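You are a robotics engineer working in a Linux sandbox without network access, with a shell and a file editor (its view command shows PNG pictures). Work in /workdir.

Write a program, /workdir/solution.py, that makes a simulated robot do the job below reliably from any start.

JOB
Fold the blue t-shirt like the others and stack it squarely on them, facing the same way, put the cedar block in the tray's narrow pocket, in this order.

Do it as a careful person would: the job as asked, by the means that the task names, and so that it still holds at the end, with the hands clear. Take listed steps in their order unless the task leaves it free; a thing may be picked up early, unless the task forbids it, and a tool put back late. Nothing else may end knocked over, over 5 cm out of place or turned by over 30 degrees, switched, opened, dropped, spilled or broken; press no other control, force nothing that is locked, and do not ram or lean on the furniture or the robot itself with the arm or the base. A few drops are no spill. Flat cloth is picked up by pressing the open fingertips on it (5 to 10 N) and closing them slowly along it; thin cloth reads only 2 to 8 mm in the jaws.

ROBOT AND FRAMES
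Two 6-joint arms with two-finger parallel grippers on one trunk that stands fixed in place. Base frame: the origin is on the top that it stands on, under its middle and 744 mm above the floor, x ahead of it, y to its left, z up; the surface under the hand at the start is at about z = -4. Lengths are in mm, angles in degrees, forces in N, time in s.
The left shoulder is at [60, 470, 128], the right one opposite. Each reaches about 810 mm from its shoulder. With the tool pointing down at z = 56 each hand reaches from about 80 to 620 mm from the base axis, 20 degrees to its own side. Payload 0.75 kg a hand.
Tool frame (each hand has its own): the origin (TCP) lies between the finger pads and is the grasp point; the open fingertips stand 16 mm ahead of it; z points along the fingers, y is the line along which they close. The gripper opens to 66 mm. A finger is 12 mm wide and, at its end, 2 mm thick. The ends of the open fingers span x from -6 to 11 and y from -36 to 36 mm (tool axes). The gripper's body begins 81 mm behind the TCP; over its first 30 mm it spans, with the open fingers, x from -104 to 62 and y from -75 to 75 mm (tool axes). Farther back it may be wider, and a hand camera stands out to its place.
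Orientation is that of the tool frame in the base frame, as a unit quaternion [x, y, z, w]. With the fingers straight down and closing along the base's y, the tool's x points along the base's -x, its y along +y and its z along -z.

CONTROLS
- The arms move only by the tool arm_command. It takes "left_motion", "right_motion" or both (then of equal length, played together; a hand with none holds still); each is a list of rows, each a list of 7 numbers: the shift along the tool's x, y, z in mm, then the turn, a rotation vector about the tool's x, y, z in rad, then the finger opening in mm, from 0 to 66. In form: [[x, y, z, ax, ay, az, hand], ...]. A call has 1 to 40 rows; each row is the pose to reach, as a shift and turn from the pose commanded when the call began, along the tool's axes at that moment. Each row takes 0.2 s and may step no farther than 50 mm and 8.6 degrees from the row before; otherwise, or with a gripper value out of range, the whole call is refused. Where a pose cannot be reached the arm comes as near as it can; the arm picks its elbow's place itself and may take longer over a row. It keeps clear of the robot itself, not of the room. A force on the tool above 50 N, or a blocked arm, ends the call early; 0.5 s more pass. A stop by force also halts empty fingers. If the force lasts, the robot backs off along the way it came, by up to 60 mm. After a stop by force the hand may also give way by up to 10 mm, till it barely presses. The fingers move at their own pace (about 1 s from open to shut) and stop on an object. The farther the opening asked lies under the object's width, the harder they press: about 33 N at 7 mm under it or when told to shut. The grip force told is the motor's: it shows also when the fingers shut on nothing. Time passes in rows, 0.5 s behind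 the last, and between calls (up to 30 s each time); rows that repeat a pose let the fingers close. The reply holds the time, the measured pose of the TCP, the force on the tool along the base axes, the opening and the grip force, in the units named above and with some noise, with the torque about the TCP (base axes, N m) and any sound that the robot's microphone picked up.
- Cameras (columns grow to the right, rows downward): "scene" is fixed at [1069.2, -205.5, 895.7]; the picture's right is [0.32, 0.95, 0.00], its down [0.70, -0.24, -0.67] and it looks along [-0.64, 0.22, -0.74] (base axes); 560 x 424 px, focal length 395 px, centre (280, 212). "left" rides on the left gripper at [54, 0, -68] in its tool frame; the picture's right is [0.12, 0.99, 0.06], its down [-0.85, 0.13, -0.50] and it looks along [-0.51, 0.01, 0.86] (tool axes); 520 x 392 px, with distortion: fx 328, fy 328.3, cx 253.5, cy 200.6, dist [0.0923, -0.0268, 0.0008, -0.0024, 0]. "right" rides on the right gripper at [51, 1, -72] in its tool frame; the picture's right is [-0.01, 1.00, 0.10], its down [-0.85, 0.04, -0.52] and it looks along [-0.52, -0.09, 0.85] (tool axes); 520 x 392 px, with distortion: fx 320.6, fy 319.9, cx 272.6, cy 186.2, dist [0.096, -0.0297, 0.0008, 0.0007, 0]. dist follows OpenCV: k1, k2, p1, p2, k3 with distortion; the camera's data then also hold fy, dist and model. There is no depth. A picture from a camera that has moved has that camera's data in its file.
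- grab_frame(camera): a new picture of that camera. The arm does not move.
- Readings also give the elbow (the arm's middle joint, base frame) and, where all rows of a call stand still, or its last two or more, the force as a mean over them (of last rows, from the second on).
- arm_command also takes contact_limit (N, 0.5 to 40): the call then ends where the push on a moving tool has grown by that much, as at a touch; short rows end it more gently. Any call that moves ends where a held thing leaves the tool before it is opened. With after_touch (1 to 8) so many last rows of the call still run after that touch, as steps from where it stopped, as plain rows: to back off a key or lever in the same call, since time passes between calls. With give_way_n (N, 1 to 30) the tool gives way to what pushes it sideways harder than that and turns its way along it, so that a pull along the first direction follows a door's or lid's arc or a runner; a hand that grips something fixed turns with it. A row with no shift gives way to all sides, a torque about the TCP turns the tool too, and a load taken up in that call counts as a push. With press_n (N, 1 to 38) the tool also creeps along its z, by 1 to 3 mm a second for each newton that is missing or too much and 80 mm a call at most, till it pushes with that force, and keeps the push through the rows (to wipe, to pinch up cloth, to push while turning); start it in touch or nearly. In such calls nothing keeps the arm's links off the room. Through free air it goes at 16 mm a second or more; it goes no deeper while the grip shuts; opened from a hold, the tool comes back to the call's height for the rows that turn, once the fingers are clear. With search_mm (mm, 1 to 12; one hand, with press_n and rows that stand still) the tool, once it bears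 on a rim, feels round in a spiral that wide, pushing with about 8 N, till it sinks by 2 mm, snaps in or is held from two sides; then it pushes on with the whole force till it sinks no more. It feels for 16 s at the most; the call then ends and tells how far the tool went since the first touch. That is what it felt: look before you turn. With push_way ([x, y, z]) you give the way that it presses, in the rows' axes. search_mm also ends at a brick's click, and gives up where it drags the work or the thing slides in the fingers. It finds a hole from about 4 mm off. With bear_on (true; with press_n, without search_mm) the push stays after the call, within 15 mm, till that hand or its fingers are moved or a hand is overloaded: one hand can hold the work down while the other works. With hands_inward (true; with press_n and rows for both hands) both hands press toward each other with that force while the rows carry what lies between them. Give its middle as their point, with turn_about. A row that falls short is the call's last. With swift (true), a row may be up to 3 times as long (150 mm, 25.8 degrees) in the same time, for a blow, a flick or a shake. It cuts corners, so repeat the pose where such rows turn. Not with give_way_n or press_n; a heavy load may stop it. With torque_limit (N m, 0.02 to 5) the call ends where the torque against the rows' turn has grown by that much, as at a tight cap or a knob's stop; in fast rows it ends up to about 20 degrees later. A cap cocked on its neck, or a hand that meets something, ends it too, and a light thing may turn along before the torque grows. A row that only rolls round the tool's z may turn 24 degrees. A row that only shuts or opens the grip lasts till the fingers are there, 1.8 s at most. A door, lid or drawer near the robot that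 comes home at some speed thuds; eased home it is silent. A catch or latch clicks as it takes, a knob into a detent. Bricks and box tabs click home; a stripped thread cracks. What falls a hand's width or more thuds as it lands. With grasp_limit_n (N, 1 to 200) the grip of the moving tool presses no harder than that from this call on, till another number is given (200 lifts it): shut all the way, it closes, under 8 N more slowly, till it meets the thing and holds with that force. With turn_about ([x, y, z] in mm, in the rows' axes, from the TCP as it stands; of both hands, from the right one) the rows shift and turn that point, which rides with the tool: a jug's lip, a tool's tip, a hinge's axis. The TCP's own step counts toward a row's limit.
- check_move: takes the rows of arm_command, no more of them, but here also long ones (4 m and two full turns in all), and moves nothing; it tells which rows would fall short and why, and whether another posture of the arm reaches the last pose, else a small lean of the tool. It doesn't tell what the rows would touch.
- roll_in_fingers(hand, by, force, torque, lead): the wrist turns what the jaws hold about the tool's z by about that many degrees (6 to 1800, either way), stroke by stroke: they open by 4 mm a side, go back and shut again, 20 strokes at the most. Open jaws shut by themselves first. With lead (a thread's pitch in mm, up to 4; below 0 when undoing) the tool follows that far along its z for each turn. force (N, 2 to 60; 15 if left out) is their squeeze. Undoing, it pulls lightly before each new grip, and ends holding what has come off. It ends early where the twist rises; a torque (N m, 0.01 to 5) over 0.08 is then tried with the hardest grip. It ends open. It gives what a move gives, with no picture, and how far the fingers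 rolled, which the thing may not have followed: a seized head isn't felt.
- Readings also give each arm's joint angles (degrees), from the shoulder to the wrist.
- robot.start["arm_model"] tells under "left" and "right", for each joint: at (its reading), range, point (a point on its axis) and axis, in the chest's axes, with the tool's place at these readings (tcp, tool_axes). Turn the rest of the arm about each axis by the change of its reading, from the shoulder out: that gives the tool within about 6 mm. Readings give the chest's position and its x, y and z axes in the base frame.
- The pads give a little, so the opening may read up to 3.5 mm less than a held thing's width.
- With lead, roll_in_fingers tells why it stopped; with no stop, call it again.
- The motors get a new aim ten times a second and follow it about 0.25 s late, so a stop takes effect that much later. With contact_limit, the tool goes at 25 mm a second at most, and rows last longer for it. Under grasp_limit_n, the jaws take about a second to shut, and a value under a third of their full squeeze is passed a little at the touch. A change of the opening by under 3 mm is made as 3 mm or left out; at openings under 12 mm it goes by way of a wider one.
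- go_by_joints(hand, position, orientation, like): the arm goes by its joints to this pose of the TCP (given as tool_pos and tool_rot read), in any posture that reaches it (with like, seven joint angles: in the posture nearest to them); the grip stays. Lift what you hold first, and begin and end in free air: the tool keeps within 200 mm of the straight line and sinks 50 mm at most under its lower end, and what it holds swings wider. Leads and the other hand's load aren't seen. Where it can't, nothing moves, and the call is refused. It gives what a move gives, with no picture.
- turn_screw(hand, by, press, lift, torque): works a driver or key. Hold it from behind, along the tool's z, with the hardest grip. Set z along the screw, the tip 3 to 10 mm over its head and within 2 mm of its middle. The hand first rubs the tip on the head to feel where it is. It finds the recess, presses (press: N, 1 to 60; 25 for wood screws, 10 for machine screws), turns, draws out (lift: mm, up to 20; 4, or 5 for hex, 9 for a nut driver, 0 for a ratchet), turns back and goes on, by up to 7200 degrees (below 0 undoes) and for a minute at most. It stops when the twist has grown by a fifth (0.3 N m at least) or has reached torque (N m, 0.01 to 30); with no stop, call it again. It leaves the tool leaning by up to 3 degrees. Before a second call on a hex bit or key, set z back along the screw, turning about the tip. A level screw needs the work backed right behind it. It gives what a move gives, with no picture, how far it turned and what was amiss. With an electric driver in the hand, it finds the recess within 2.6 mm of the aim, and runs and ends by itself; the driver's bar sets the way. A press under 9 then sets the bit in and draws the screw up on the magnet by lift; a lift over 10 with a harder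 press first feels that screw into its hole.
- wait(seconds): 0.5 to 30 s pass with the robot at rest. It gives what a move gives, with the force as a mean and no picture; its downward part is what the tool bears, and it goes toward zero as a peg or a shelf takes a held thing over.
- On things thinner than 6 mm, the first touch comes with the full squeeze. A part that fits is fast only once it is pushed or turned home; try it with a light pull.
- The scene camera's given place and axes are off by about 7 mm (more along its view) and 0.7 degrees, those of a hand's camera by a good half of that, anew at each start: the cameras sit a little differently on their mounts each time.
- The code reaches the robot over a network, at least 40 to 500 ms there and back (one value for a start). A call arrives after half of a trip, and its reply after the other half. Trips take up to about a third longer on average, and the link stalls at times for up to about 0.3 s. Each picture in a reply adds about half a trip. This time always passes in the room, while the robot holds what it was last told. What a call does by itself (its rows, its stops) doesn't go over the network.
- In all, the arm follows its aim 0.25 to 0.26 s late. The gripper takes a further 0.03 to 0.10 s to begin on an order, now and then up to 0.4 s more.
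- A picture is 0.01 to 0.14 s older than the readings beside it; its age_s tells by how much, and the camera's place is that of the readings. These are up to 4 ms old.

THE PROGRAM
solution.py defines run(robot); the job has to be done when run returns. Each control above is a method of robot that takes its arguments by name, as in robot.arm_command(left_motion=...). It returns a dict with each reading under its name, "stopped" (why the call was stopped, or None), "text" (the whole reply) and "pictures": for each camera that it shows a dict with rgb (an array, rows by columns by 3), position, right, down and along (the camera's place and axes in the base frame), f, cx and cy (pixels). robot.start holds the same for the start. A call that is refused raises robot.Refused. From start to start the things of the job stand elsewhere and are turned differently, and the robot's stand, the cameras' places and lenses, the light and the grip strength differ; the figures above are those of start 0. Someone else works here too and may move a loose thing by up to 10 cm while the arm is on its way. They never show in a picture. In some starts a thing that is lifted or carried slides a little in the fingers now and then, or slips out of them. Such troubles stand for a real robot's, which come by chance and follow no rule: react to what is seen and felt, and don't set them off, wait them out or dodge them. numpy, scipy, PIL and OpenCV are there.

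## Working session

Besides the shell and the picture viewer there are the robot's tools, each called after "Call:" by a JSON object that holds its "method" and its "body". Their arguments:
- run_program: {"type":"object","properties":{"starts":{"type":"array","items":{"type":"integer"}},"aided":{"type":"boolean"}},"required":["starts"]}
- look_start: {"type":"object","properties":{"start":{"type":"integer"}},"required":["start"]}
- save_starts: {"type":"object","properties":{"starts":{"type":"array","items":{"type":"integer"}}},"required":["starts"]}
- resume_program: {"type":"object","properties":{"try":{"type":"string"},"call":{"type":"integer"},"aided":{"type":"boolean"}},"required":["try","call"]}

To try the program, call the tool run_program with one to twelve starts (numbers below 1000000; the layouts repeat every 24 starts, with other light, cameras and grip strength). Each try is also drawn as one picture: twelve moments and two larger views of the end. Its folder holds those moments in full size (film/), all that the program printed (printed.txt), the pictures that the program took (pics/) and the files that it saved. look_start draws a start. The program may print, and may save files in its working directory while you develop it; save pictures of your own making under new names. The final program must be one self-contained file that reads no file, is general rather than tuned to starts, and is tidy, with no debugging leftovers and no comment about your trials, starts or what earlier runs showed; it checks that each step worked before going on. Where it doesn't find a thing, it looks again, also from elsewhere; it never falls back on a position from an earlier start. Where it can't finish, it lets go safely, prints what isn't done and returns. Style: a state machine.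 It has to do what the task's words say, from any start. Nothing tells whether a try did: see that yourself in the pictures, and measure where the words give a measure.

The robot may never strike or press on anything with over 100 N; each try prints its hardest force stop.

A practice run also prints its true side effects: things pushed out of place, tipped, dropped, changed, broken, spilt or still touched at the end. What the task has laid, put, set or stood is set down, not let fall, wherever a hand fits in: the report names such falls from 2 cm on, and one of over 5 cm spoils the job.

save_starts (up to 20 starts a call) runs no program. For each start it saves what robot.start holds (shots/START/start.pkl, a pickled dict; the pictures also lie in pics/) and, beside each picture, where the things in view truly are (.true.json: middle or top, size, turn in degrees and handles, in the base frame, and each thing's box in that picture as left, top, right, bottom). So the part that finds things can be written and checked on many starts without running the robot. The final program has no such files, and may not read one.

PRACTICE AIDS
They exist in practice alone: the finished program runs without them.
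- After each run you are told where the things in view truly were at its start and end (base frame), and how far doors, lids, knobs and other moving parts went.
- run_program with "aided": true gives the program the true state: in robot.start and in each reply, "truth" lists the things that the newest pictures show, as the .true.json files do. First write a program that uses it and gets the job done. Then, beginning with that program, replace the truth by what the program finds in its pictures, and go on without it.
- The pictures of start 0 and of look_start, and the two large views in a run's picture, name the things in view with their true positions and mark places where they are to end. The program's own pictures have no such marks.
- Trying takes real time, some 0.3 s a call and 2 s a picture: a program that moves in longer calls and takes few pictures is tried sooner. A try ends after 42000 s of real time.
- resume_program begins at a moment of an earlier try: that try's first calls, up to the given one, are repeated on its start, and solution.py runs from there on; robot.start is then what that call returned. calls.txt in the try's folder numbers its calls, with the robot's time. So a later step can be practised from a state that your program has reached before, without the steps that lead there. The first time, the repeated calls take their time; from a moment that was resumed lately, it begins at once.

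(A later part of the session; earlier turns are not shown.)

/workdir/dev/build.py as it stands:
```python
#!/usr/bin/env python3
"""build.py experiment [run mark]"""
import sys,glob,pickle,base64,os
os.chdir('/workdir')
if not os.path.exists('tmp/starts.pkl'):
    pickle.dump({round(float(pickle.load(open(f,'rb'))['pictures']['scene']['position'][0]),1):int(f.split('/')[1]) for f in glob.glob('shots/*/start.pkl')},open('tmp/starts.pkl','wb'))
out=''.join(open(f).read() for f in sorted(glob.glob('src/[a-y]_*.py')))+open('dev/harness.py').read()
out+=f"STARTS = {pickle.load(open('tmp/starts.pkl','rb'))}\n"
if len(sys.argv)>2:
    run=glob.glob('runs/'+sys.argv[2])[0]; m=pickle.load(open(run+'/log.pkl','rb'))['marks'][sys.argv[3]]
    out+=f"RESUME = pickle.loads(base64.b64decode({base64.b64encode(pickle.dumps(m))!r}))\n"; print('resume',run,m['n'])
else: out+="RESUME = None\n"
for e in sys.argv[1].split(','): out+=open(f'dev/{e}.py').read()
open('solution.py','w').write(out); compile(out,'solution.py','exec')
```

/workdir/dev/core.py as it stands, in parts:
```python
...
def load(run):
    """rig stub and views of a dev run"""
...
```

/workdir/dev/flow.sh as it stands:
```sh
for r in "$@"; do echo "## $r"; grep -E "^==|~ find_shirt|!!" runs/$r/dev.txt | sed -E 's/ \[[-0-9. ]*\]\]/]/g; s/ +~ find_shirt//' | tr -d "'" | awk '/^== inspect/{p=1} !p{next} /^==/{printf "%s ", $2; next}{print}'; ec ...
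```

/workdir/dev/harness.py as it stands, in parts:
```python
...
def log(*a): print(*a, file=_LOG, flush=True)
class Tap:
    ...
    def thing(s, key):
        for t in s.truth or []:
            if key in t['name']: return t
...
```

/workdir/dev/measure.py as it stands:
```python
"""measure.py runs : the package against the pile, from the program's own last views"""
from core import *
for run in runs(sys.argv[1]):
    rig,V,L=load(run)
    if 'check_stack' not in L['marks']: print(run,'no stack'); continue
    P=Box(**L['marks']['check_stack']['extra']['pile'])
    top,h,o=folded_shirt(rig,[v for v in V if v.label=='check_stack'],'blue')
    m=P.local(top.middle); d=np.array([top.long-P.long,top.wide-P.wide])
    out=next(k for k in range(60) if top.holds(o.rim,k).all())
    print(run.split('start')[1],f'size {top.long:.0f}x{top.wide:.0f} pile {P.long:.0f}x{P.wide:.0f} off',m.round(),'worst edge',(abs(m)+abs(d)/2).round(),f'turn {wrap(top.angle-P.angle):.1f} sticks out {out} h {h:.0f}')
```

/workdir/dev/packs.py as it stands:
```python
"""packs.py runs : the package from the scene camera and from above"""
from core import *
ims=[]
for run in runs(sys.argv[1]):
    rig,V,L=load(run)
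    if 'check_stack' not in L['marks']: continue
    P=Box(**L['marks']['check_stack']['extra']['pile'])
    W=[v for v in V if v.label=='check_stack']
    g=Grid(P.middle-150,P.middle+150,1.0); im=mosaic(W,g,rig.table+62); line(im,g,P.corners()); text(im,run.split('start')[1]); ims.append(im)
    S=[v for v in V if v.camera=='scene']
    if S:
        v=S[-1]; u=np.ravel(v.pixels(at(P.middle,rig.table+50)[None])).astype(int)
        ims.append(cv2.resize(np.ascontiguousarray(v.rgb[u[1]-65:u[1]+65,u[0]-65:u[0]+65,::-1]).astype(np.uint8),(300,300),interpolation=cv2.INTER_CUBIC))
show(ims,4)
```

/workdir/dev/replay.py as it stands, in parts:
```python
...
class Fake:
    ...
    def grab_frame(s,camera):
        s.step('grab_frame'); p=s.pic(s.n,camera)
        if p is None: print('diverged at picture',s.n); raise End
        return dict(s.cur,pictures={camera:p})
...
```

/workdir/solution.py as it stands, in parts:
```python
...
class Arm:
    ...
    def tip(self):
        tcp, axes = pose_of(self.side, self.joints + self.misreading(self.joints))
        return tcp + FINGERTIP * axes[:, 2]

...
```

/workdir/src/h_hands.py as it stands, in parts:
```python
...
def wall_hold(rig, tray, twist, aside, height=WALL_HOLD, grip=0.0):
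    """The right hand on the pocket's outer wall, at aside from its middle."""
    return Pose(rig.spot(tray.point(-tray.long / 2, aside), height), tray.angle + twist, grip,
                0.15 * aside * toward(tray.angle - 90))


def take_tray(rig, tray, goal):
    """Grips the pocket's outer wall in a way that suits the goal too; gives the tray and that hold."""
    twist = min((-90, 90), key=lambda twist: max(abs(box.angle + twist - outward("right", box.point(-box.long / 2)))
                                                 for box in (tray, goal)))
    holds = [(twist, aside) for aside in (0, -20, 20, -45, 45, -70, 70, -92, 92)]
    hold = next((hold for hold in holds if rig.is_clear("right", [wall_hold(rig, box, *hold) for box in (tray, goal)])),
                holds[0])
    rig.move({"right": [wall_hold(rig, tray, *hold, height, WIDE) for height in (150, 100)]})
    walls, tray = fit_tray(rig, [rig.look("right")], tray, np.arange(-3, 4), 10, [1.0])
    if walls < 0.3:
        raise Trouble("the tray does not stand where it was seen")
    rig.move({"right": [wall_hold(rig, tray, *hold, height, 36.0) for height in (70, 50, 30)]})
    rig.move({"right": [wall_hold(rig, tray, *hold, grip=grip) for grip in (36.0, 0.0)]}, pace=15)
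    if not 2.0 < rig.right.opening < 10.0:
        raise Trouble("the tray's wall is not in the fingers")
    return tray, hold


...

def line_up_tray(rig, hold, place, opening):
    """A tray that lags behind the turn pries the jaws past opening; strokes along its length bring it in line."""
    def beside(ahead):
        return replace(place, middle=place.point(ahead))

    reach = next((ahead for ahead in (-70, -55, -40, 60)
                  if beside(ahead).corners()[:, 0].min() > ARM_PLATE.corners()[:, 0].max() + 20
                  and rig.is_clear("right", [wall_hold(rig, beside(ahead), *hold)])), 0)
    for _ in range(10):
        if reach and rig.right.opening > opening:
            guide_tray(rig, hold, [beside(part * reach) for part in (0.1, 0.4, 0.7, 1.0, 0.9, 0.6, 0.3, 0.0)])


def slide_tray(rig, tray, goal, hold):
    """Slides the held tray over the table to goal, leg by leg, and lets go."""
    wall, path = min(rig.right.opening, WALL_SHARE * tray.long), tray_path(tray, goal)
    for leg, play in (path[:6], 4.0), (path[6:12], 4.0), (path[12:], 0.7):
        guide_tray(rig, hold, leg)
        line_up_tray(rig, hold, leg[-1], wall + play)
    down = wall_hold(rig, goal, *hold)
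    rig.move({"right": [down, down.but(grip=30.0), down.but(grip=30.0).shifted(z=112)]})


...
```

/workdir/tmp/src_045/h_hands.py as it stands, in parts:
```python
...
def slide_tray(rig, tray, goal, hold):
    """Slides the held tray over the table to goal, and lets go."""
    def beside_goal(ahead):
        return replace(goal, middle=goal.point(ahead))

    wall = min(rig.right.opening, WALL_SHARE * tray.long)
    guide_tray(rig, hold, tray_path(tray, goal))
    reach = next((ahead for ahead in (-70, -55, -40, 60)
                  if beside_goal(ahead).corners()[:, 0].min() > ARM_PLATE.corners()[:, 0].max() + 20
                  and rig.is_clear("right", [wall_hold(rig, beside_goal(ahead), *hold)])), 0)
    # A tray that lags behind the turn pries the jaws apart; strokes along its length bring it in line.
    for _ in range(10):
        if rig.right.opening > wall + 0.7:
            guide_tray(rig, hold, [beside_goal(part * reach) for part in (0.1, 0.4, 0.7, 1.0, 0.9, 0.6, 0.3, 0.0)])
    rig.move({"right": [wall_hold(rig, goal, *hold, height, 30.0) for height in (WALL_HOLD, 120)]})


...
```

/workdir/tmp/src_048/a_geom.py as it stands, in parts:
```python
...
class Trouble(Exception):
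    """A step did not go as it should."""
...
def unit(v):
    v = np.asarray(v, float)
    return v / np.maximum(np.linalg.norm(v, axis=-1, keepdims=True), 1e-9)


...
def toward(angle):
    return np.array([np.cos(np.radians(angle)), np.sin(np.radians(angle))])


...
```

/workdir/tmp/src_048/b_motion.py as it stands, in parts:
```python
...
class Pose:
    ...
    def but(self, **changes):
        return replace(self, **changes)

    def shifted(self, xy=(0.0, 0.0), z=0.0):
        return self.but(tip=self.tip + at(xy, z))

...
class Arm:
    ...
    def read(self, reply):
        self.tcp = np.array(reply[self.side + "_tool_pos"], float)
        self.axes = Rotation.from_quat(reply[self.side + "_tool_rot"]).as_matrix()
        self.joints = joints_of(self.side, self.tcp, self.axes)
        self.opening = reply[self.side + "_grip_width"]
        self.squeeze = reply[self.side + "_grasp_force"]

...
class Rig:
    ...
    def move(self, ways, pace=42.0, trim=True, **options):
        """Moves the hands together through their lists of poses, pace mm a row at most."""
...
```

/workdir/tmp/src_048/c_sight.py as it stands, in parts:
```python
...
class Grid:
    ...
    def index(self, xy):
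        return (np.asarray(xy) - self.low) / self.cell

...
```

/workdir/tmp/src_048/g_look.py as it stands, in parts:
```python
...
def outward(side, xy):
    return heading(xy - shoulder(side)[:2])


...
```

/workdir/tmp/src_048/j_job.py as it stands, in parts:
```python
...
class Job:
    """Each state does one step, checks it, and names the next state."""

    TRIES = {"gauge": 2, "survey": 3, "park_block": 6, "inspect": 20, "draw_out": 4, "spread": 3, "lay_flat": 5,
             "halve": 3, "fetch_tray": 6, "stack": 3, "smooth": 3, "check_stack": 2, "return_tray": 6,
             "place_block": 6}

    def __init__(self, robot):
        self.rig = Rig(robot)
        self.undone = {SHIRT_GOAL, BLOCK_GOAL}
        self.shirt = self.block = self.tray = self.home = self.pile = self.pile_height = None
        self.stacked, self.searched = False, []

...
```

```bash
cd /workdir && for i in $(seq 56); do pgrep -f "dev/replay.py" >/dev/null || break; sleep 10; done; cat tmp/r1.txt tmp/r2.txt; ls runs/050_*/log.pkl | wc -l
```

```text
/workdir/runs/050_start3000
Done.
/workdir/runs/050_start3001
Done.
/workdir/runs/050_start3002
Done.
/workdir/runs/050_start3003
Done.
/workdir/runs/050_start3004
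Done.
/workdir/runs/050_start3005
Done.
/workdir/runs/050_start3006
Done.
/workdir/runs/050_start3007
Done.
/workdir/runs/050_start3008
Done.
/workdir/runs/050_start3009
Done.
/workdir/runs/050_start3010
Done.
/workdir/runs/050_start3011
place_block: the block does not lie where it was seen
Done.
12
```

```bash
cd /workdir/dev && python3 packs.py '050_*'; python3 measure.py '050_*'; grep "~ block\|~ find_block\|!!\|== place\|crowding" ../runs/050_start3011/dev.txt | tail -22
```

```text
3000 size 204x177 pile 213x180 off [ 1. -3.] worst edge [6. 5.] turn -2.5 sticks out 5 h 70
3001 size 210x181 pile 214x180 off [-2.  1.] worst edge [4. 1.] turn -0.5 sticks out 5 h 72
3002 size 205x176 pile 216x180 off [-0. -2.] worst edge [6. 4.] turn -6.1 sticks out 2 h 68
3003 size 205x183 pile 215x181 off [-3. -1.] worst edge [8. 1.] turn -0.5 sticks out 3 h 72
3004 size 210x176 pile 214x177 off [-4. -7.] worst edge [6. 8.] turn -0.9 sticks out 5 h 72
3005 size 207x176 pile 215x178 off [-7. -7.] worst edge [11.  8.] turn -0.8 sticks out 3 h 72
3006 size 205x168 pile 215x178 off [-4.  5.] worst edge [ 9. 11.] turn -1.9 sticks out 7 h 72
3007 size 214x192 pile 212x179 off [-9. -1.] worst edge [10.  8.] turn -0.8 sticks out 4 h 72
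3008 size 209x167 pile 214x179 off [-8.  2.] worst edge [11.  8.] turn 0.4 sticks out 6 h 78
3009 size 213x183 pile 213x179 off [ 4. -2.] worst edge [5. 4.] turn -3.7 sticks out 5 h 68
3010 size 206x166 pile 215x181 off [-0.  4.] worst edge [ 4. 11.] turn -6.8 sticks out 6 h 80
3011 size 205x185 pile 216x179 off [-5.  3.] worst edge [10.  6.] turn -2.2 sticks out 6 h 74
    ~ block_near Box([423.7 307.9] 159.4° 43x32)
    ~ crowding 0.0
    ~ crowding 0.0
    ~ block_near Box([424.  307.7] 159.0° 42x31)
    ~ block_near Box([135.2 -83.2] 8.1° 43x32)
== place_block 249
    ~ block_near Box([134.8 -80.1] 7.8° 43x32)
    ~ block_near Box([134.8 -80.4] 7.4° 43x32)
    ~ crowding 0.0
    ~ crowding 0.0
    ~ block_near Box([108.8 -22.7] 15.3° 42x32)
!! TROUBLE place_block the block does not lie where it was seen
== place_block+ 261
    ~ find_block TROUBLE the cedar block is not in sight
    ~ find_block TROUBLE the cedar block is not in sight
    ~ find_block Box([108.4 -24.6] 14.0° 44x33)
    ~ block_near Box([108.5 -22.4] 15.3° 43x32)
    ~ block_near Box([108.4 -22.5] 15.5° 43x32)
    ~ crowding 0.0
    ~ crowding 0.0
    ~ block_near Box([108.6 -21.9] 14.0° 42x32)
    ~ block_in Box([ 269.4 -386.7] 151.9° 43x33)
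```

View /workdir/tmp/v.png

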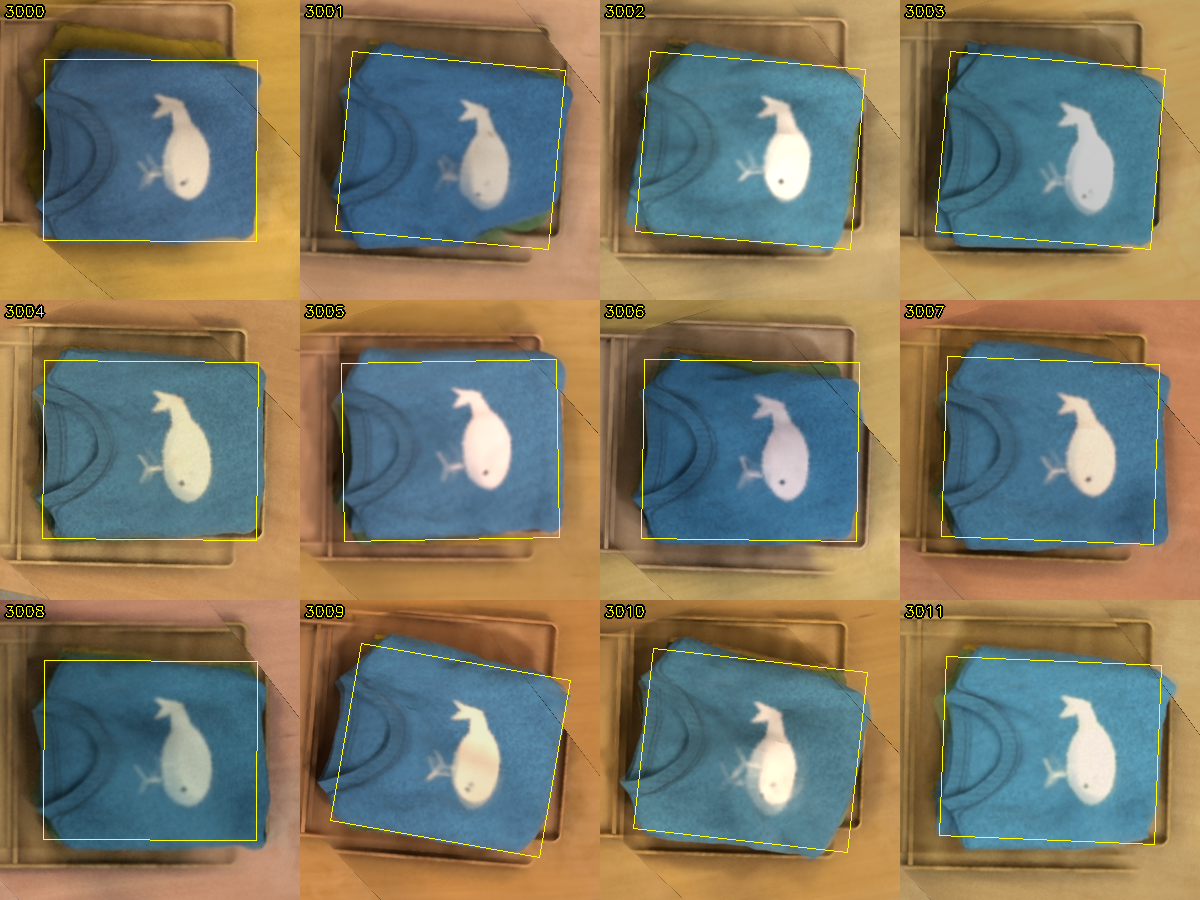

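```bash
cd /workdir && cp solution.py tmp/solution_050.py && rm -f tmp/starts.pkl && cat > dev/g8.py <<'E'
_guide = guide_tray
def guide_tray(rig, hold, places):
    try: _guide(rig, hold, places)
    finally:
        T = rig.robot; T.grab_frame('right'); p, t = T.thing('pocket'), T.thing('bamboo')
        log('    ## tip', round(rig.right.tip[2] - rig.table, 1), 'w', rig.right.opening, 'pocket', p and p.get('top'), 'tray', t and t.get('centre'), 'table', round(rig.table, 1), 'hold', hold)
E
python3 dev/build.py g7,g8,probe && python3 - <<'E'
import cv2,glob,numpy as np
ims=[]
for r in sorted(glob.glob('/workdir/runs/050_*')+glob.glob('/workdir/runs/048_*'),key=lambda r:r[-4:]):
    im=cv2.resize(cv2.imread(sorted(glob.glob(r+'/pics/*.png'))[-1]),(208,157)); cv2.putText(im,r[-4:],(4,14),0,.45,(0,255,255),1); ims.append(im)
cv2.imwrite('/workdir/tmp/v2.png',np.vstack([np.hstack(ims[i:i+6]) for i in range(0,24,6)]))
E
```

```text
(no output)
```

View /workdir/tmp/v2.png

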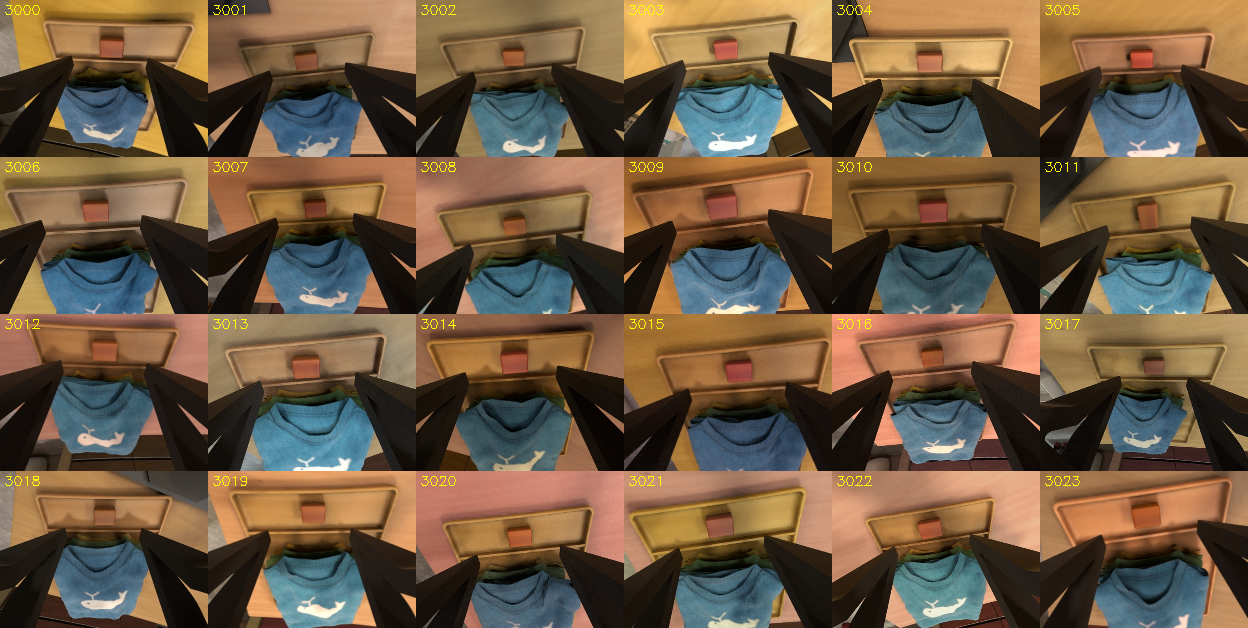

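Call:
{"method": "run_program", "body": {"starts": [3003,3023,3022,3007], "aided": true}}

```text
start 3003: the program ran to its end; ended at 202 s after 174 calls; force stops 0; side effects: none; picture: runs/052_start3003/film.png
truly, at the start (base frame, mm): blue whale t-shirt middle [405.0, 506.0, 22.0], its own corners (two of the hem, then the upper outer ends) [[376.0, 488.0, 0.0], [403.0, 487.0, -7.0], [480.0, 434.0, -7.0], [356.0, 597.0, -7.0]], the middle of its top edge [444.0, 532.0, -7.0], 22% lying open; cedar block middle [215.0, 395.0, 3.0], turned -7.0 degrees; tray's narrow pocket top [382.0, -286.0, -3.0], turned 67.0 degrees; folded green t-shirt middle [525.0, -346.0, 26.0]; bamboo wardrobe tray middle [495.0, -333.0, 0.0], turned 67.0 degrees; folded yellow t-shirt middle [528.0, -345.0, 6.0]
truly, at the end (base frame, mm): blue whale t-shirt middle [405.0, 506.0, 22.0], its own corners (two of the hem, then the upper outer ends) [[376.0, 488.0, 0.0], [403.0, 487.0, -7.0], [480.0, 434.0, -7.0], [356.0, 597.0, -7.0]], the middle of its top edge [444.0, 532.0, -7.0], 22% lying open; cedar block middle [215.0, 395.0, 3.0], turned -7.0 degrees; tray's narrow pocket top [389.0, -282.0, -3.0], turned 67.0 degrees; folded green t-shirt middle [530.0, -348.0, 26.0]; folded yellow t-shirt middle [533.0, -346.0, 6.0]; bamboo wardrobe tray middle [501.0, -330.0, 0.0], turned 67.0 degrees
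fetch_tray: a move ended early: stopped in row 8 (right hand): the held thing left the tool; the commanded pose is now the measured one
Not done: the blue shirt is not folded squarely on the pile; the cedar block is not in the tray's narrow pocket

start 3023: the program ran to its end; ended at 238 s after 194 calls; force stops 0; side effects: none; picture: runs/052_start3023/film.png
truly, at the start (base frame, mm): blue whale t-shirt middle [274.0, 418.0, 22.0], its own corners (two of the hem, then the upper outer ends) [[241.0, 410.0, 0.0], [266.0, 401.0, -7.0], [323.0, 327.0, -7.0], [258.0, 521.0, -6.0]], the middle of its top edge [320.0, 431.0, -6.0], 21% lying open; cedar block middle [162.0, 358.0, 3.0], turned 141.0 degrees; tray's narrow pocket top [286.0, -444.0, -3.0], turned 122.0 degrees; folded green t-shirt middle [426.0, -358.0, 27.0]; bamboo wardrobe tray middle [396.0, -376.0, 0.0], turned 122.0 degrees; folded yellow t-shirt middle [427.0, -355.0, 7.0]
truly, at the end (base frame, mm): blue whale t-shirt middle [274.0, 418.0, 22.0], its own corners (two of the hem, then the upper outer ends) [[241.0, 410.0, 0.0], [266.0, 401.0, -7.0], [323.0, 327.0, -7.0], [258.0, 521.0, -6.0]], the middle of its top edge [320.0, 431.0, -6.0], 21% lying open; cedar block middle [162.0, 358.0, 3.0], turned 141.0 degrees; tray's narrow pocket top [296.0, -443.0, -3.0], turned 122.0 degrees; folded green t-shirt middle [442.0, -353.0, 27.0]; bamboo wardrobe tray middle [405.0, -374.0, 0.0], turned 122.0 degrees; folded yellow t-shirt middle [442.0, -350.0, 7.0]
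fetch_tray: a move ended early: stopped in row 8 (right hand): the held thing left the tool; the commanded pose is now the measured one
return_tray: a move ended early: stopped in row 8 (right hand): the held thing left the tool; the commanded pose is now the measured one
Not done: the blue shirt is not folded squarely on the pile; the cedar block is not in the tray's narrow pocket

start 3022: the program ran to its end; ended at 266 s after 225 calls; force stops 0; side effects: none; picture: runs/052_start3022/film.png
truly, at the start (base frame, mm): blue whale t-shirt middle [452.0, 491.0, 25.0], its own corners (two of the hem, then the upper outer ends) [[422.0, 475.0, 3.0], [449.0, 472.0, -4.0], [522.0, 414.0, -4.0], [411.0, 586.0, -3.0]], the middle of its top edge [493.0, 514.0, -3.0], 22% lying open; cedar block middle [248.0, 483.0, 6.0], turned 149.0 degrees; tray's narrow pocket top [405.0, -231.0, 0.0], turned 84.0 degrees; folded green t-shirt middle [554.0, -247.0, 29.0]; bamboo wardrobe tray middle [523.0, -243.0, 2.0], turned 84.0 degrees; folded yellow t-shirt middle [557.0, -245.0, 9.0]
truly, at the end (base frame, mm): blue whale t-shirt middle [452.0, 491.0, 25.0], its own corners (two of the hem, then the upper outer ends) [[422.0, 475.0, 3.0], [449.0, 472.0, -4.0], [522.0, 414.0, -4.0], [411.0, 586.0, -3.0]], the middle of its top edge [493.0, 514.0, -3.0], 22% lying open; cedar block middle [248.0, 483.0, 6.0], turned 149.0 degrees; tray's narrow pocket top [412.0, -226.0, 0.0], turned 85.0 degrees; folded green t-shirt middle [559.0, -247.0, 29.0]; folded yellow t-shirt middle [561.0, -245.0, 9.0]; bamboo wardrobe tray middle [529.0, -237.0, 2.0], turned 85.0 degrees
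fetch_tray: a move ended early: stopped in row 4 (right hand): the held thing left the tool; the commanded pose is now the measured one
fetch_tray: a move ended early: stopped in row 8 (right hand): the held thing left the tool; the commanded pose is now the measured one
fetch_tray: a move ended early: stopped in row 5 (right hand): the held thing left the tool; the commanded pose is now the measured one
Not done: the blue shirt is not folded squarely on the pile; the cedar block is not in the tray's narrow pocket

start 3007: the program ran to its end; ended at 175 s after 128 calls; force stops 0; side effects: none; picture: runs/052_start3007/film.png
truly, at the start (base frame, mm): blue whale t-shirt middle [611.0, 355.0, 28.0], its own corners (two of the hem, then the upper outer ends) [[582.0, 336.0, 6.0], [609.0, 335.0, -1.0], [688.0, 285.0, -2.0], [560.0, 445.0, -1.0]], the middle of its top edge [649.0, 382.0, -1.0], 21% lying open; cedar block middle [449.0, 430.0, 8.0], turned 146.0 degrees; tray's narrow pocket top [327.0, -396.0, 2.0], turned 88.0 degrees; folded green t-shirt middle [478.0, -402.0, 32.0]; bamboo wardrobe tray middle [446.0, -400.0, 5.0], turned 88.0 degrees; folded yellow t-shirt middle [480.0, -399.0, 12.0]
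truly, at the end (base frame, mm): blue whale t-shirt middle [611.0, 355.0, 28.0], its own corners (two of the hem, then the upper outer ends) [[582.0, 336.0, 6.0], [609.0, 335.0, -1.0], [688.0, 285.0, -2.0], [560.0, 445.0, -1.0]], the middle of its top edge [649.0, 382.0, -1.0], 21% lying open; cedar block middle [449.0, 430.0, 8.0], turned 146.0 degrees; tray's narrow pocket top [335.0, -393.0, 2.0], turned 89.0 degrees; folded green t-shirt middle [485.0, -402.0, 32.0]; folded yellow t-shirt middle [488.0, -399.0, 12.0]; bamboo wardrobe tray middle [454.0, -396.0, 5.0], turned 89.0 degrees
Not done: the blue shirt is not folded squarely on the pile; the cedar block is not in the tray's narrow pocket
```

```bash
cd /workdir && cp tmp/solution_050.py solution.py; for s in 3003 3023 3022 3007; do echo "=== $s"; grep "##\|!!\|== [fr]" runs/052_start$s/dev.txt | sed -E 's/pocket \[[^,]*,[^,]*,/pz/; s/tray \[[^,]*,[^,]*,/tz/; s/!! TROUBLE.*row/!! row/; s/\(right hand.*//; s/table.*hold//; s/^ *//' | tr -d ']' | tr '\n' '|' | sed 's/|==/\n==/g'; echo; done
```

```text
=== 3003
== fetch_tray 54|## tip 10.8 w 8.8 pz -2.0 tz 1.0  (-90, 0)|## tip 16.3 w 5.8 pz 0.0 tz 2.0  (-90, 0)|## tip 15.2 w 10.3 pz 0.0 tz 1.0  (-90, 0)|## tip 16.9 w 0.0 pz -3.0 tz 0.0  (-90, 0)|!! row 8 
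== fetch_tray+ 88|## tip 18.1 w 7.3 pz 6.0 tz 5.0  (-90, 0)|## tip 17.4 w 11.1 pz 4.0 tz 4.0  (-90, 0)|## tip 14.9 w 7.6 pz -1.0 tz 1.0  (-90, 0)|## tip 11.7 w 7.9 pz -3.0 tz 0.0  (-90, 0)|## tip 12.5 w 5.1 pz -3.0 tz 0.0  (-90, 0)
== fetch_tray++ 124
== return_tray 133|## tip 11.8 w 7.5 pz 2.0 tz 3.0  (-90, 0)|## tip 16.6 w 8.1 pz 6.0 tz 5.0  (-90, 0)|## tip 14.0 w 6.8 pz 3.0 tz 3.0  (-90, 0)|## tip 14.7 w 4.6 pz 4.0 tz 4.0  (-90, 0)
== return_tray+ 167|
=== 3023
== fetch_tray 54|## tip 18.3 w 8.1 pz 7.0 tz 6.0  (-90, 0)|## tip 17.9 w 11.3 pz 6.0 tz 5.0  (-90, 0)|## tip 12.7 w 9.5 pz 0.0 tz 2.0  (-90, 0)|## tip 13.2 w 7.6 pz -1.0 tz 1.0  (-90, 0)|## tip 11.9 w 10.5 pz -3.0 tz 0.0  (-90, 0)|## tip 16.7 w 0.0 pz -3.0 tz 0.0  (-90, 0)|!! row 8 
== fetch_tray+ 85|## tip 9.8 w 5.7 pz 0.0 tz 2.0  (-90, 0)|## tip 10.1 w 7.0 pz 0.0 tz 2.0  (-90, 0)|## tip 11.9 w 7.8 pz 2.0 tz 3.0  (-90, 0)|## tip 15.6 w 5.7 pz 3.0 tz 4.0  (-90, 0)
== fetch_tray++ 111
== return_tray 120|## tip 12.2 w 7.0 pz 2.0 tz 3.0  (-90, 0)|## tip 12.6 w 10.3 pz 1.0 tz 3.0  (-90, 0)|## tip 13.5 w 8.4 pz 0.0 tz 2.0  (-90, 0)|## tip 16.0 w 11.9 pz 1.0 tz 3.0  (-90, 0)|## tip 12.8 w 10.0 pz -3.0 tz 0.0  (-90, 0)|## tip 15.3 w 0.0 pz -3.0 tz 0.0  (-90, 0)|!! row 8 
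== return_tray+ 161|## tip 11.2 w 5.7 pz 2.0 tz 3.0  (-90, 0)|## tip 11.4 w 6.8 pz 2.0 tz 3.0  (-90, 0)|## tip 12.7 w 7.8 pz 3.0 tz 3.0  (-90, 0)|## tip 13.3 w 6.2 pz -1.0 tz 1.0  (-90, 0)|## tip 12.4 w 5.1 pz -3.0 tz 0.0  (-90, 0)
== return_tray++ 187|
=== 3022
== fetch_tray 54|## tip 10.7 w 7.2 pz 2.0 tz 4.0  (-90, 0)|## tip 10.6 w 11.9 pz 0.0 tz 2.0  (-90, 0)|## tip 11.5 w 0.0 pz 0.0 tz 2.0  (-90, 0)|!! row 4 
== fetch_tray+ 86|## tip 11.7 w 7.2 pz 3.0 tz 4.0  (-90, 0)|## tip 20.7 w 10.7 pz 10.0 tz 8.0  (-90, 0)|## tip 16.8 w 0.0 pz 0.0 tz 2.0  (-90, 0)|!! row 8 
== fetch_tray++ 120|## tip 14.9 w 6.1 pz 6.0 tz 6.0  (-90, 0)|## tip 15.2 w 8.1 pz 6.0 tz 6.0  (-90, 0)|## tip 10.1 w 10.1 pz 0.0 tz 2.0  (-90, 0)|## tip 11.5 w 0.0 pz 0.0 tz 2.0  (-90, 0)|!! row 5 
== fetch_tray+++ 149|## tip 9.1 w 5.5 pz 2.0 tz 4.0  (-90, 0)|## tip 12.8 w 6.4 pz 5.0 tz 6.0  (-90, 0)|## tip 9.9 w 7.2 pz 1.0 tz 4.0  (-90, 0)|## tip 15.8 w 4.6 pz 4.0 tz 5.0  (-90, 0)
== fetch_tray++++ 175
== return_tray 184|## tip 10.7 w 6.1 pz 2.0 tz 4.0  (-90, 0)|## tip 17.6 w 6.7 pz 8.0 tz 7.0  (-90, 0)|## tip 16.8 w 5.5 pz 7.0 tz 7.0  (-90, 0)|## tip 16.1 w 4.3 pz 7.0 tz 6.0  (-90, 0)
== return_tray+ 218|
=== 3007
== fetch_tray 54|## tip 11.7 w 8.4 pz 4.0 tz 6.0  (-90, 0)|## tip 18.1 w 4.4 pz 10.0 tz 9.0  (-90, 0)|## tip 12.4 w 8.4 pz 2.0 tz 5.0  (-90, 0)|## tip 14.3 w 4.4 pz 2.0 tz 5.0  (-90, 0)
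== fetch_tray+ 78
== return_tray 87|## tip 12.2 w 7.6 pz 6.0 tz 7.0  (-90, 0)|## tip 12.7 w 4.4 pz 6.0 tz 7.0  (-90, 0)|## tip 15.3 w 5.8 pz 7.0 tz 8.0  (-90, 0)|## tip 18.5 w 4.4 pz 7.0 tz 7.0  (-90, 0)
== return_tray+ 121|
```

```bash
cd /workdir && head -3 runs/046_*/printed.txt | cut -c1-150; python3 - <<'E'
p='src/h_hands.py'
s=open(p).read()
old='''    rig.move({"right": [wall_hold(rig, tray, *hold, grip=grip) for grip in (36.0, 0.0)]}, pace=15)
    if not 2.0 < rig.right.opening < 10.0:
        raise Trouble("the tray's wall is not in the fingers")
    return tray, hold
'''
assert old in s
a=s.index('def guide_tray'); b=s.index('def line_up_tray')
s=s[:a]+'''def guide_tray(rig, hold, places):
    """Takes the tray through places with its held end raised, then grips it anew, since the wall creeps in the jaws."""
    poses = [rig.right.pose] + [wall_hold(rig, box, *hold) for box in places]
    # The soft arm bears down as it pushes outward, so it is held higher there.
    pushes = [max(unit((pose.tip - last.tip)[:2]) @ toward(outward("right", pose.tip[:2])), 0.0)
              for last, pose in zip(poses, poses[1:])]
    way, end = [pose.shifted(z=3 + 6 * push) for pose, push in zip(poses[1:], pushes)], poses[-1]
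    rig.move({"right": way + [end, end.but(grip=22.0), end]}, pace=25, trim=False)
    if rig.right.opening < 2.0:
        raise Trouble("the tray's wall has left the fingers")


'''+s[b:]
old='''    down = wall_hold(rig, goal, *hold)
    rig.move({"right": [down, down.but(grip=30.0), down.but(grip=30.0).shifted(z=112)]})
'''
assert old in s
s=s.replace(old,'''    rig.move({"right": [wall_hold(rig, goal, *hold, height, 30.0) for height in (WALL_HOLD, 120)]})
''')
old='''    for leg, play in (path[:6], 4.0), (path[6:12], 4.0), (path[12:], 0.7):
        guide_tray(rig, hold, leg)
        line_up_tray(rig, hold, leg[-1], wall + play)
'''
assert old in s
s=s.replace(old,'''    for leg, play in (path[:5], 4.0), (path[5:10], 4.0), (path[10:15], 4.0), (path[15:], 0.7):
        guide_tray(rig, hold, leg)
        line_up_tray(rig, hold, leg[-1], wall + play)
''')
open(p,'w').write(s)
p='src/j_job.py'
s=open(p).read()
s=s.replace('"fetch_tray": 6','"fetch_tray": 8').replace('"return_tray": 6','"return_tray": 8')
open(p,'w').write(s)
E
python3 dev/build.py g7,g8,probe
```

```text
==> runs/046_start1012/printed.txt <==
fetch_tray: a move ended early: out of reach
Not done: the blue shirt is not folded squarely on the pile; the cedar block is not in the tray's narrow pocket

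==> runs/046_start1028/printed.txt <==
Not done: the blue shirt is not folded squarely on the pile; the cedar block is not in the tray's narrow pocket

==> runs/046_start117/printed.txt <==
Not done: the blue shirt is not folded squarely on the pile; the cedar block is not in the tray's narrow pocket

==> runs/046_start129/printed.txt <==
Not done: the blue shirt is not folded squarely on the pile; the cedar block is not in the tray's narrow pocket

==> runs/046_start131/printed.txt <==
Not done: the blue shirt is not folded squarely on the pile; the cedar block is not in the tray's narrow pocket

==> runs/046_start133/printed.txt <==
Not done: the blue shirt is not folded squarely on the pile; the cedar block is not in the tray's narrow pocket

==> runs/046_start2003/printed.txt <==
fetch_tray: a move ended early: stopped in row 5 (right hand): the force on the tool passed its limit at 68 N (the readings are from after the stop); 
fetch_tray: a move ended early: stopped in row 3 (right hand): the force on the tool passed its limit at 62 N (the readings are from after the stop); 
return_tray: a move ended early: stopped in row 6 (right hand): the force on the tool passed its limit at 50 N (the readings are from after the stop);

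==> runs/046_start22/printed.txt <==
Not done: the blue shirt is not folded squarely on the pile; the cedar block is not in the tray's narrow pocket
```

Call:
{"method": "run_program", "body": {"starts": [3003,3023,3022,2003,131,117], "aided": true}}

```text
start 3003: the program ran to its end; ended at 185 s after 148 calls; force stops 0; side effects: none; picture: runs/053_start3003/film.png
truly, at the start (base frame, mm): blue whale t-shirt middle [405.0, 506.0, 22.0], its own corners (two of the hem, then the upper outer ends) [[376.0, 488.0, 0.0], [403.0, 487.0, -7.0], [480.0, 434.0, -7.0], [356.0, 597.0, -7.0]], the middle of its top edge [444.0, 532.0, -7.0], 22% lying open; cedar block middle [215.0, 395.0, 3.0], turned -7.0 degrees; tray's narrow pocket top [382.0, -286.0, -3.0], turned 67.0 degrees; folded green t-shirt middle [525.0, -346.0, 26.0]; bamboo wardrobe tray middle [495.0, -333.0, 0.0], turned 67.0 degrees; folded yellow t-shirt middle [528.0, -345.0, 6.0]
truly, at the end (base frame, mm): blue whale t-shirt middle [405.0, 506.0, 22.0], its own corners (two of the hem, then the upper outer ends) [[376.0, 488.0, 0.0], [403.0, 487.0, -7.0], [480.0, 434.0, -7.0], [356.0, 597.0, -7.0]], the middle of its top edge [444.0, 532.0, -7.0], 22% lying open; cedar block middle [215.0, 395.0, 3.0], turned -7.0 degrees; tray's narrow pocket top [390.0, -282.0, -3.0], turned 67.0 degrees; folded green t-shirt middle [532.0, -345.0, 26.0]; folded yellow t-shirt middle [535.0, -343.0, 6.0]; bamboo wardrobe tray middle [503.0, -329.0, 0.0], turned 67.0 degrees
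Not done: the blue shirt is not folded squarely on the pile; the cedar block is not in the tray's narrow pocket

start 3023: the program ran to its end; ended at 176 s after 138 calls; force stops 0; side effects: none; picture: runs/053_start3023/film.png
truly, at the start (base frame, mm): blue whale t-shirt middle [274.0, 418.0, 22.0], its own corners (two of the hem, then the upper outer ends) [[241.0, 410.0, 0.0], [266.0, 401.0, -7.0], [323.0, 327.0, -7.0], [258.0, 521.0, -6.0]], the middle of its top edge [320.0, 431.0, -6.0], 21% lying open; cedar block middle [162.0, 358.0, 3.0], turned 141.0 degrees; tray's narrow pocket top [286.0, -444.0, -3.0], turned 122.0 degrees; folded green t-shirt middle [426.0, -358.0, 27.0]; bamboo wardrobe tray middle [396.0, -376.0, 0.0], turned 122.0 degrees; folded yellow t-shirt middle [427.0, -355.0, 7.0]
truly, at the end (base frame, mm): blue whale t-shirt middle [274.0, 418.0, 22.0], its own corners (two of the hem, then the upper outer ends) [[241.0, 410.0, 0.0], [266.0, 401.0, -7.0], [323.0, 327.0, -7.0], [258.0, 521.0, -6.0]], the middle of its top edge [320.0, 431.0, -6.0], 21% lying open; cedar block middle [162.0, 358.0, 3.0], turned 141.0 degrees; tray's narrow pocket top [291.0, -437.0, -3.0], turned 122.0 degrees; folded green t-shirt middle [431.0, -350.0, 27.0]; folded yellow t-shirt middle [432.0, -346.0, 7.0]; bamboo wardrobe tray middle [401.0, -367.0, 0.0], turned 122.0 degrees
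Not done: the blue shirt is not folded squarely on the pile; the cedar block is not in the tray's narrow pocket

start 3022: the program ran to its end; ended at 247 s after 199 calls; force stops 0; side effects: none; picture: runs/053_start3022/film.png
truly, at the start (base frame, mm): blue whale t-shirt middle [452.0, 491.0, 25.0], its own corners (two of the hem, then the upper outer ends) [[422.0, 475.0, 3.0], [449.0, 472.0, -4.0], [522.0, 414.0, -4.0], [411.0, 586.0, -3.0]], the middle of its top edge [493.0, 514.0, -3.0], 22% lying open; cedar block middle [248.0, 483.0, 6.0], turned 149.0 degrees; tray's narrow pocket top [405.0, -231.0, 0.0], turned 84.0 degrees; folded green t-shirt middle [554.0, -247.0, 29.0]; bamboo wardrobe tray middle [523.0, -243.0, 2.0], turned 84.0 degrees; folded yellow t-shirt middle [557.0, -245.0, 9.0]
truly, at the end (base frame, mm): blue whale t-shirt middle [452.0, 491.0, 25.0], its own corners (two of the hem, then the upper outer ends) [[422.0, 475.0, 3.0], [449.0, 472.0, -4.0], [522.0, 414.0, -4.0], [411.0, 586.0, -3.0]], the middle of its top edge [493.0, 514.0, -3.0], 22% lying open; cedar block middle [248.0, 483.0, 6.0], turned 149.0 degrees; tray's narrow pocket top [414.0, -229.0, 0.0], turned 85.0 degrees; folded green t-shirt middle [562.0, -246.0, 29.0]; folded yellow t-shirt middle [565.0, -243.0, 9.0]; bamboo wardrobe tray middle [531.0, -239.0, 2.0], turned 85.0 degrees
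fetch_tray: the tray's wall has left the fingers
fetch_tray: the tray's wall has left the fingers
Not done: the blue shirt is not folded squarely on the pile; the cedar block is not in the tray's narrow pocket

start 2003: the program ran to its end; ended at 337 s after 218 calls; force stops 0; side effects: none; picture: runs/053_start2003/film.png
truly, at the start (base frame, mm): blue whale t-shirt middle [621.0, 252.0, 22.0], its own corners (two of the hem, then the upper outer ends) [[588.0, 245.0, 0.0], [613.0, 235.0, -7.0], [668.0, 159.0, -7.0], [607.0, 355.0, -6.0]], the middle of its top edge [667.0, 263.0, -6.0], 21% lying open; cedar block middle [421.0, 310.0, 4.0], turned 159.0 degrees; tray's narrow pocket top [262.0, -390.0, -3.0], turned 59.0 degrees
truly, at the end (base frame, mm): blue whale t-shirt middle [621.0, 252.0, 22.0], its own corners (two of the hem, then the upper outer ends) [[588.0, 245.0, 0.0], [613.0, 235.0, -7.0], [668.0, 159.0, -7.0], [607.0, 355.0, -6.0]], the middle of its top edge [667.0, 263.0, -6.0], 21% lying open; cedar block middle [421.0, 310.0, 4.0], turned 159.0 degrees; tray's narrow pocket top [271.0, -391.0, -3.0], turned 62.0 degrees; folded green t-shirt middle [416.0, -480.0, 27.0]; folded yellow t-shirt middle [419.0, -479.0, 7.0]; bamboo wardrobe tray middle [389.0, -453.0, 0.0], turned 62.0 degrees
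Not done: the blue shirt is not folded squarely on the pile; the cedar block is not in the tray's narrow pocket

start 131: the program ran to its end; ended at 182 s after 148 calls; force stops 0; side effects: none; picture: runs/053_start131/film.png
truly, at the start (base frame, mm): blue whale t-shirt middle [621.0, 252.0, 22.0], its own corners (two of the hem, then the upper outer ends) [[588.0, 245.0, 0.0], [613.0, 235.0, -7.0], [668.0, 159.0, -7.0], [607.0, 355.0, -6.0]], the middle of its top edge [667.0, 264.0, -6.0], 21% lying open; cedar block middle [421.0, 310.0, 4.0], turned 159.0 degrees; tray's narrow pocket top [263.0, -390.0, -3.0], turned 59.0 degrees; bamboo wardrobe tray middle [377.0, -459.0, 0.0], turned 59.0 degrees
truly, at the end (base frame, mm): blue whale t-shirt middle [621.0, 252.0, 22.0], its own corners (two of the hem, then the upper outer ends) [[588.0, 245.0, 0.0], [613.0, 235.0, -7.0], [668.0, 159.0, -7.0], [607.0, 355.0, -6.0]], the middle of its top edge [667.0, 264.0, -6.0], 21% lying open; cedar block middle [421.0, 310.0, 4.0], turned 159.0 degrees; tray's narrow pocket top [269.0, -381.0, -3.0], turned 63.0 degrees; folded green t-shirt middle [420.0, -461.0, 27.0]; folded yellow t-shirt middle [423.0, -460.0, 7.0]; bamboo wardrobe tray middle [388.0, -441.0, 0.0], turned 63.0 degrees
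Not done: the blue shirt is not folded squarely on the pile; the cedar block is not in the tray's narrow pocket

start 117: the program ran to its end; ended at 249 s after 169 calls; force stops 0; side effects: none; picture: runs/053_start117/film.png
truly, at the start (base frame, mm): blue whale t-shirt middle [593.0, 334.0, 26.0], its own corners (two of the hem, then the upper outer ends) [[562.0, 321.0, 4.0], [588.0, 315.0, -3.0], [655.0, 250.0, -3.0], [561.0, 432.0, -3.0]], the middle of its top edge [636.0, 353.0, -3.0], 21% lying open; cedar block middle [419.0, 431.0, 7.0], turned -179.0 degrees; tray's narrow pocket top [323.0, -448.0, 1.0], turned 90.0 degrees
truly, at the end (base frame, mm): blue whale t-shirt middle [593.0, 334.0, 26.0], its own corners (two of the hem, then the upper outer ends) [[562.0, 321.0, 4.0], [588.0, 315.0, -3.0], [655.0, 250.0, -3.0], [561.0, 432.0, -3.0]], the middle of its top edge [636.0, 353.0, -3.0], 21% lying open; cedar block middle [419.0, 431.0, 7.0], turned -179.0 degrees; tray's narrow pocket top [324.0, -435.0, 1.0], turned 94.0 degrees; folded green t-shirt middle [482.0, -430.0, 31.0]; folded yellow t-shirt middle [484.0, -428.0, 11.0]; bamboo wardrobe tray middle [458.0, -425.0, 4.0], turned 94.0 degrees
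Not done: the blue shirt is not folded squarely on the pile; the cedar block is not in the tray's narrow pocket
```

```bash
cd /workdir && for s in 3022 2003 117; do echo "=== $s"; grep "##\|!!\|== [fr]" runs/053_start$s/dev.txt | sed -E 's/pocket \[[^,]*,[^,]*,/pz/; s/tray \[.*//; s/!! TROUBLE.*/!!/; s/^ *(## tip )?//' | tr -d ']' | tr '\n' '|' | sed 's/|==/\n==/g'; echo; done; grep -B14 -m1 "!!" runs/053_start3022/dev.txt | cut -c1-170; python3 - <<'E'
import pickle,glob,numpy as np
for r in sorted(glob.glob('/workdir/runs/053_*')):
    L=pickle.load(open(r+'/log.pkl','rb'))
    F=np.array([c[3]['right_wrist_force'] for c in L['calls'] if 'tray' in c[1]]); print(r[-9:],np.abs(F).max(0))
E
```

```text
=== 3022
== fetch_tray 54|5.6 w 6.7 pz 0.0 |8.0 w 10.4 pz 0.0 |8.0 w 0.0 pz 0.0 |!!
== fetch_tray+ 86|9.6 w 5.2 pz 0.0 |12.2 w 0.0 pz 0.0 |!!
== fetch_tray++ 117|7.9 w 5.8 pz 0.0 |9.7 w 7.2 pz 0.0 |10.5 w 8.1 pz 0.0 |9.1 w 7.8 pz 0.0 |9.1 w 4.3 pz 0.0 
== fetch_tray+++ 146
== return_tray 155|7.9 w 6.4 pz 0.0 |8.1 w 7.2 pz 0.0 |7.4 w 7.5 pz 0.0 |8.9 w 5.8 pz 0.0 |8.6 w 4.3 pz 0.0 
== return_tray+ 192|
=== 2003
== fetch_tray 54|7.6 w 11.8 pz -3.0 |8.8 w 9.0 pz -3.0 |9.7 w 18.2 pz -3.0 |9.6 w 14.4 pz -3.0 |9.1 w 11.5 pz -3.0 |8.0 w 8.6 pz -3.0 |9.4 w 13.4 pz -3.0 |8.8 w 9.0 pz -3.0 |6.5 w 13.4 pz -3.0 |8.1 w 8.3 pz -3.0 |7.0 w 5.8 pz -3.0 
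== fetch_tray+ 101|8.3 w 5.1 pz -3.0 |9.8 w 5.8 pz -3.0 |9.5 w 6.1 pz -3.0 |7.3 w 6.4 pz -3.0 |9.7 w 5.1 pz -3.0 
== fetch_tray++ 130
== return_tray 139|7.5 w 11.5 pz -3.0 |7.4 w 8.3 pz -3.0 |7.3 w 11.2 pz -3.0 |8.3 w 7.7 pz -3.0 |8.0 w 12.5 pz -3.0 |8.1 w 9.0 pz -3.0 |8.4 w 12.5 pz -3.0 |7.4 w 9.0 pz -3.0 |8.8 w 7.0 pz -3.0 |9.2 w 5.1 pz -3.0 
== return_tray+ 186|8.0 w 5.1 pz -3.0 |8.7 w 5.1 pz -3.0 |8.4 w 5.1 pz -3.0 |8.6 w 5.4 pz -3.0 
== return_tray++ 211|
=== 117
== fetch_tray 54|9.0 w 9.4 pz 1.0 |7.5 w 7.9 pz 1.0 |10.3 w 14.4 pz 1.0 |8.3 w 10.3 pz 1.0 |8.4 w 7.2 pz 1.0 |10.3 w 8.6 pz 1.0 |8.7 w 9.1 pz 1.0 |9.6 w 5.5 pz 1.0 
== fetch_tray+ 87
== return_tray 96|8.3 w 7.7 pz 1.0 |9.2 w 10.8 pz 1.0 |8.6 w 7.4 pz 1.0 |9.5 w 10.8 pz 1.0 |8.3 w 7.7 pz 1.0 |8.4 w 8.9 pz 1.0 |7.9 w 5.5 pz 1.0 
== return_tray+ 137|7.1 w 5.0 pz 1.0 |7.9 w 5.5 pz 1.0 |8.7 w 5.5 pz 1.0 |8.0 w 5.5 pz 1.0 
== return_tray++ 162|
    r [ 365.9 -231.    26.5] d=[-0.6 -2.4 -0.6] yaw=-96 lean=[0. 0.] F=[0.7, -1.1, 2.3] w=36.0 g=0.1
[74] fetch_tray rows=3 t=92.1 real=102   
    r [ 366.5 -227.9    3.6] d=[ 0.   0.7 -1.5] yaw=-96 lean=[0. 0.] F=[-0.2, -0.4, 3.5] w=4.3 g=23.9
[75] fetch_tray rows=8 t=94.7 real=113   
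    r [ 331.4 -299.1    2.7] d=[ 1.7 -0.6 -2.4] yaw=-68 lean=[0. 0.] F=[2.6, 0.6, 0.4] w=6.7 g=23.8
    ## tip 5.6 w 6.7 pocket [370.0, -294.0, 0.0] tray [486.0, -272.0, 2.0] table -2.9 hold (-90, 0)
[77] check_move None every row is in reach
[78] fetch_tray rows=8 t=97.9 real=124   
    r [ 325.9 -357.6    5.1] d=[ 1.2 -1.7  0. ] yaw=-41 lean=[0. 0.] F=[2.7, 0.4, 0.5] w=10.4 g=24.0
    ## tip 8.0 w 10.4 pocket [363.0, -346.0, 0.0] tray [470.0, -297.0, 2.0] table -2.9 hold (-90, 0)
[80] check_move None every row is in reach
[81] fetch_tray rows=11 t=101.7 real=138   
    r [ 328.6 -353.3    5.1] d=[ 3.9  2.5 -0. ] yaw=-41 lean=[0. 0.] F=[1.0, 0.6, 3.3] w=0.0 g=18.5
    ## tip 8.0 w 0.0 pocket [357.0, -345.0, 0.0] tray [447.0, -269.0, 2.0] table -2.9 hold (-90, 0)
!! TROUBLE fetch_tray the tray's wall has left the fingers
_start117 [ 7.   4.8 13.8]
_start131 [6.  5.5 7.8]
start2003 [19.6  5.1 31.6]
start3003 [8.4 5.2 5.8]
start3022 [7.5 5.5 5.1]
start3023 [6.1 4.6 5.2]
```

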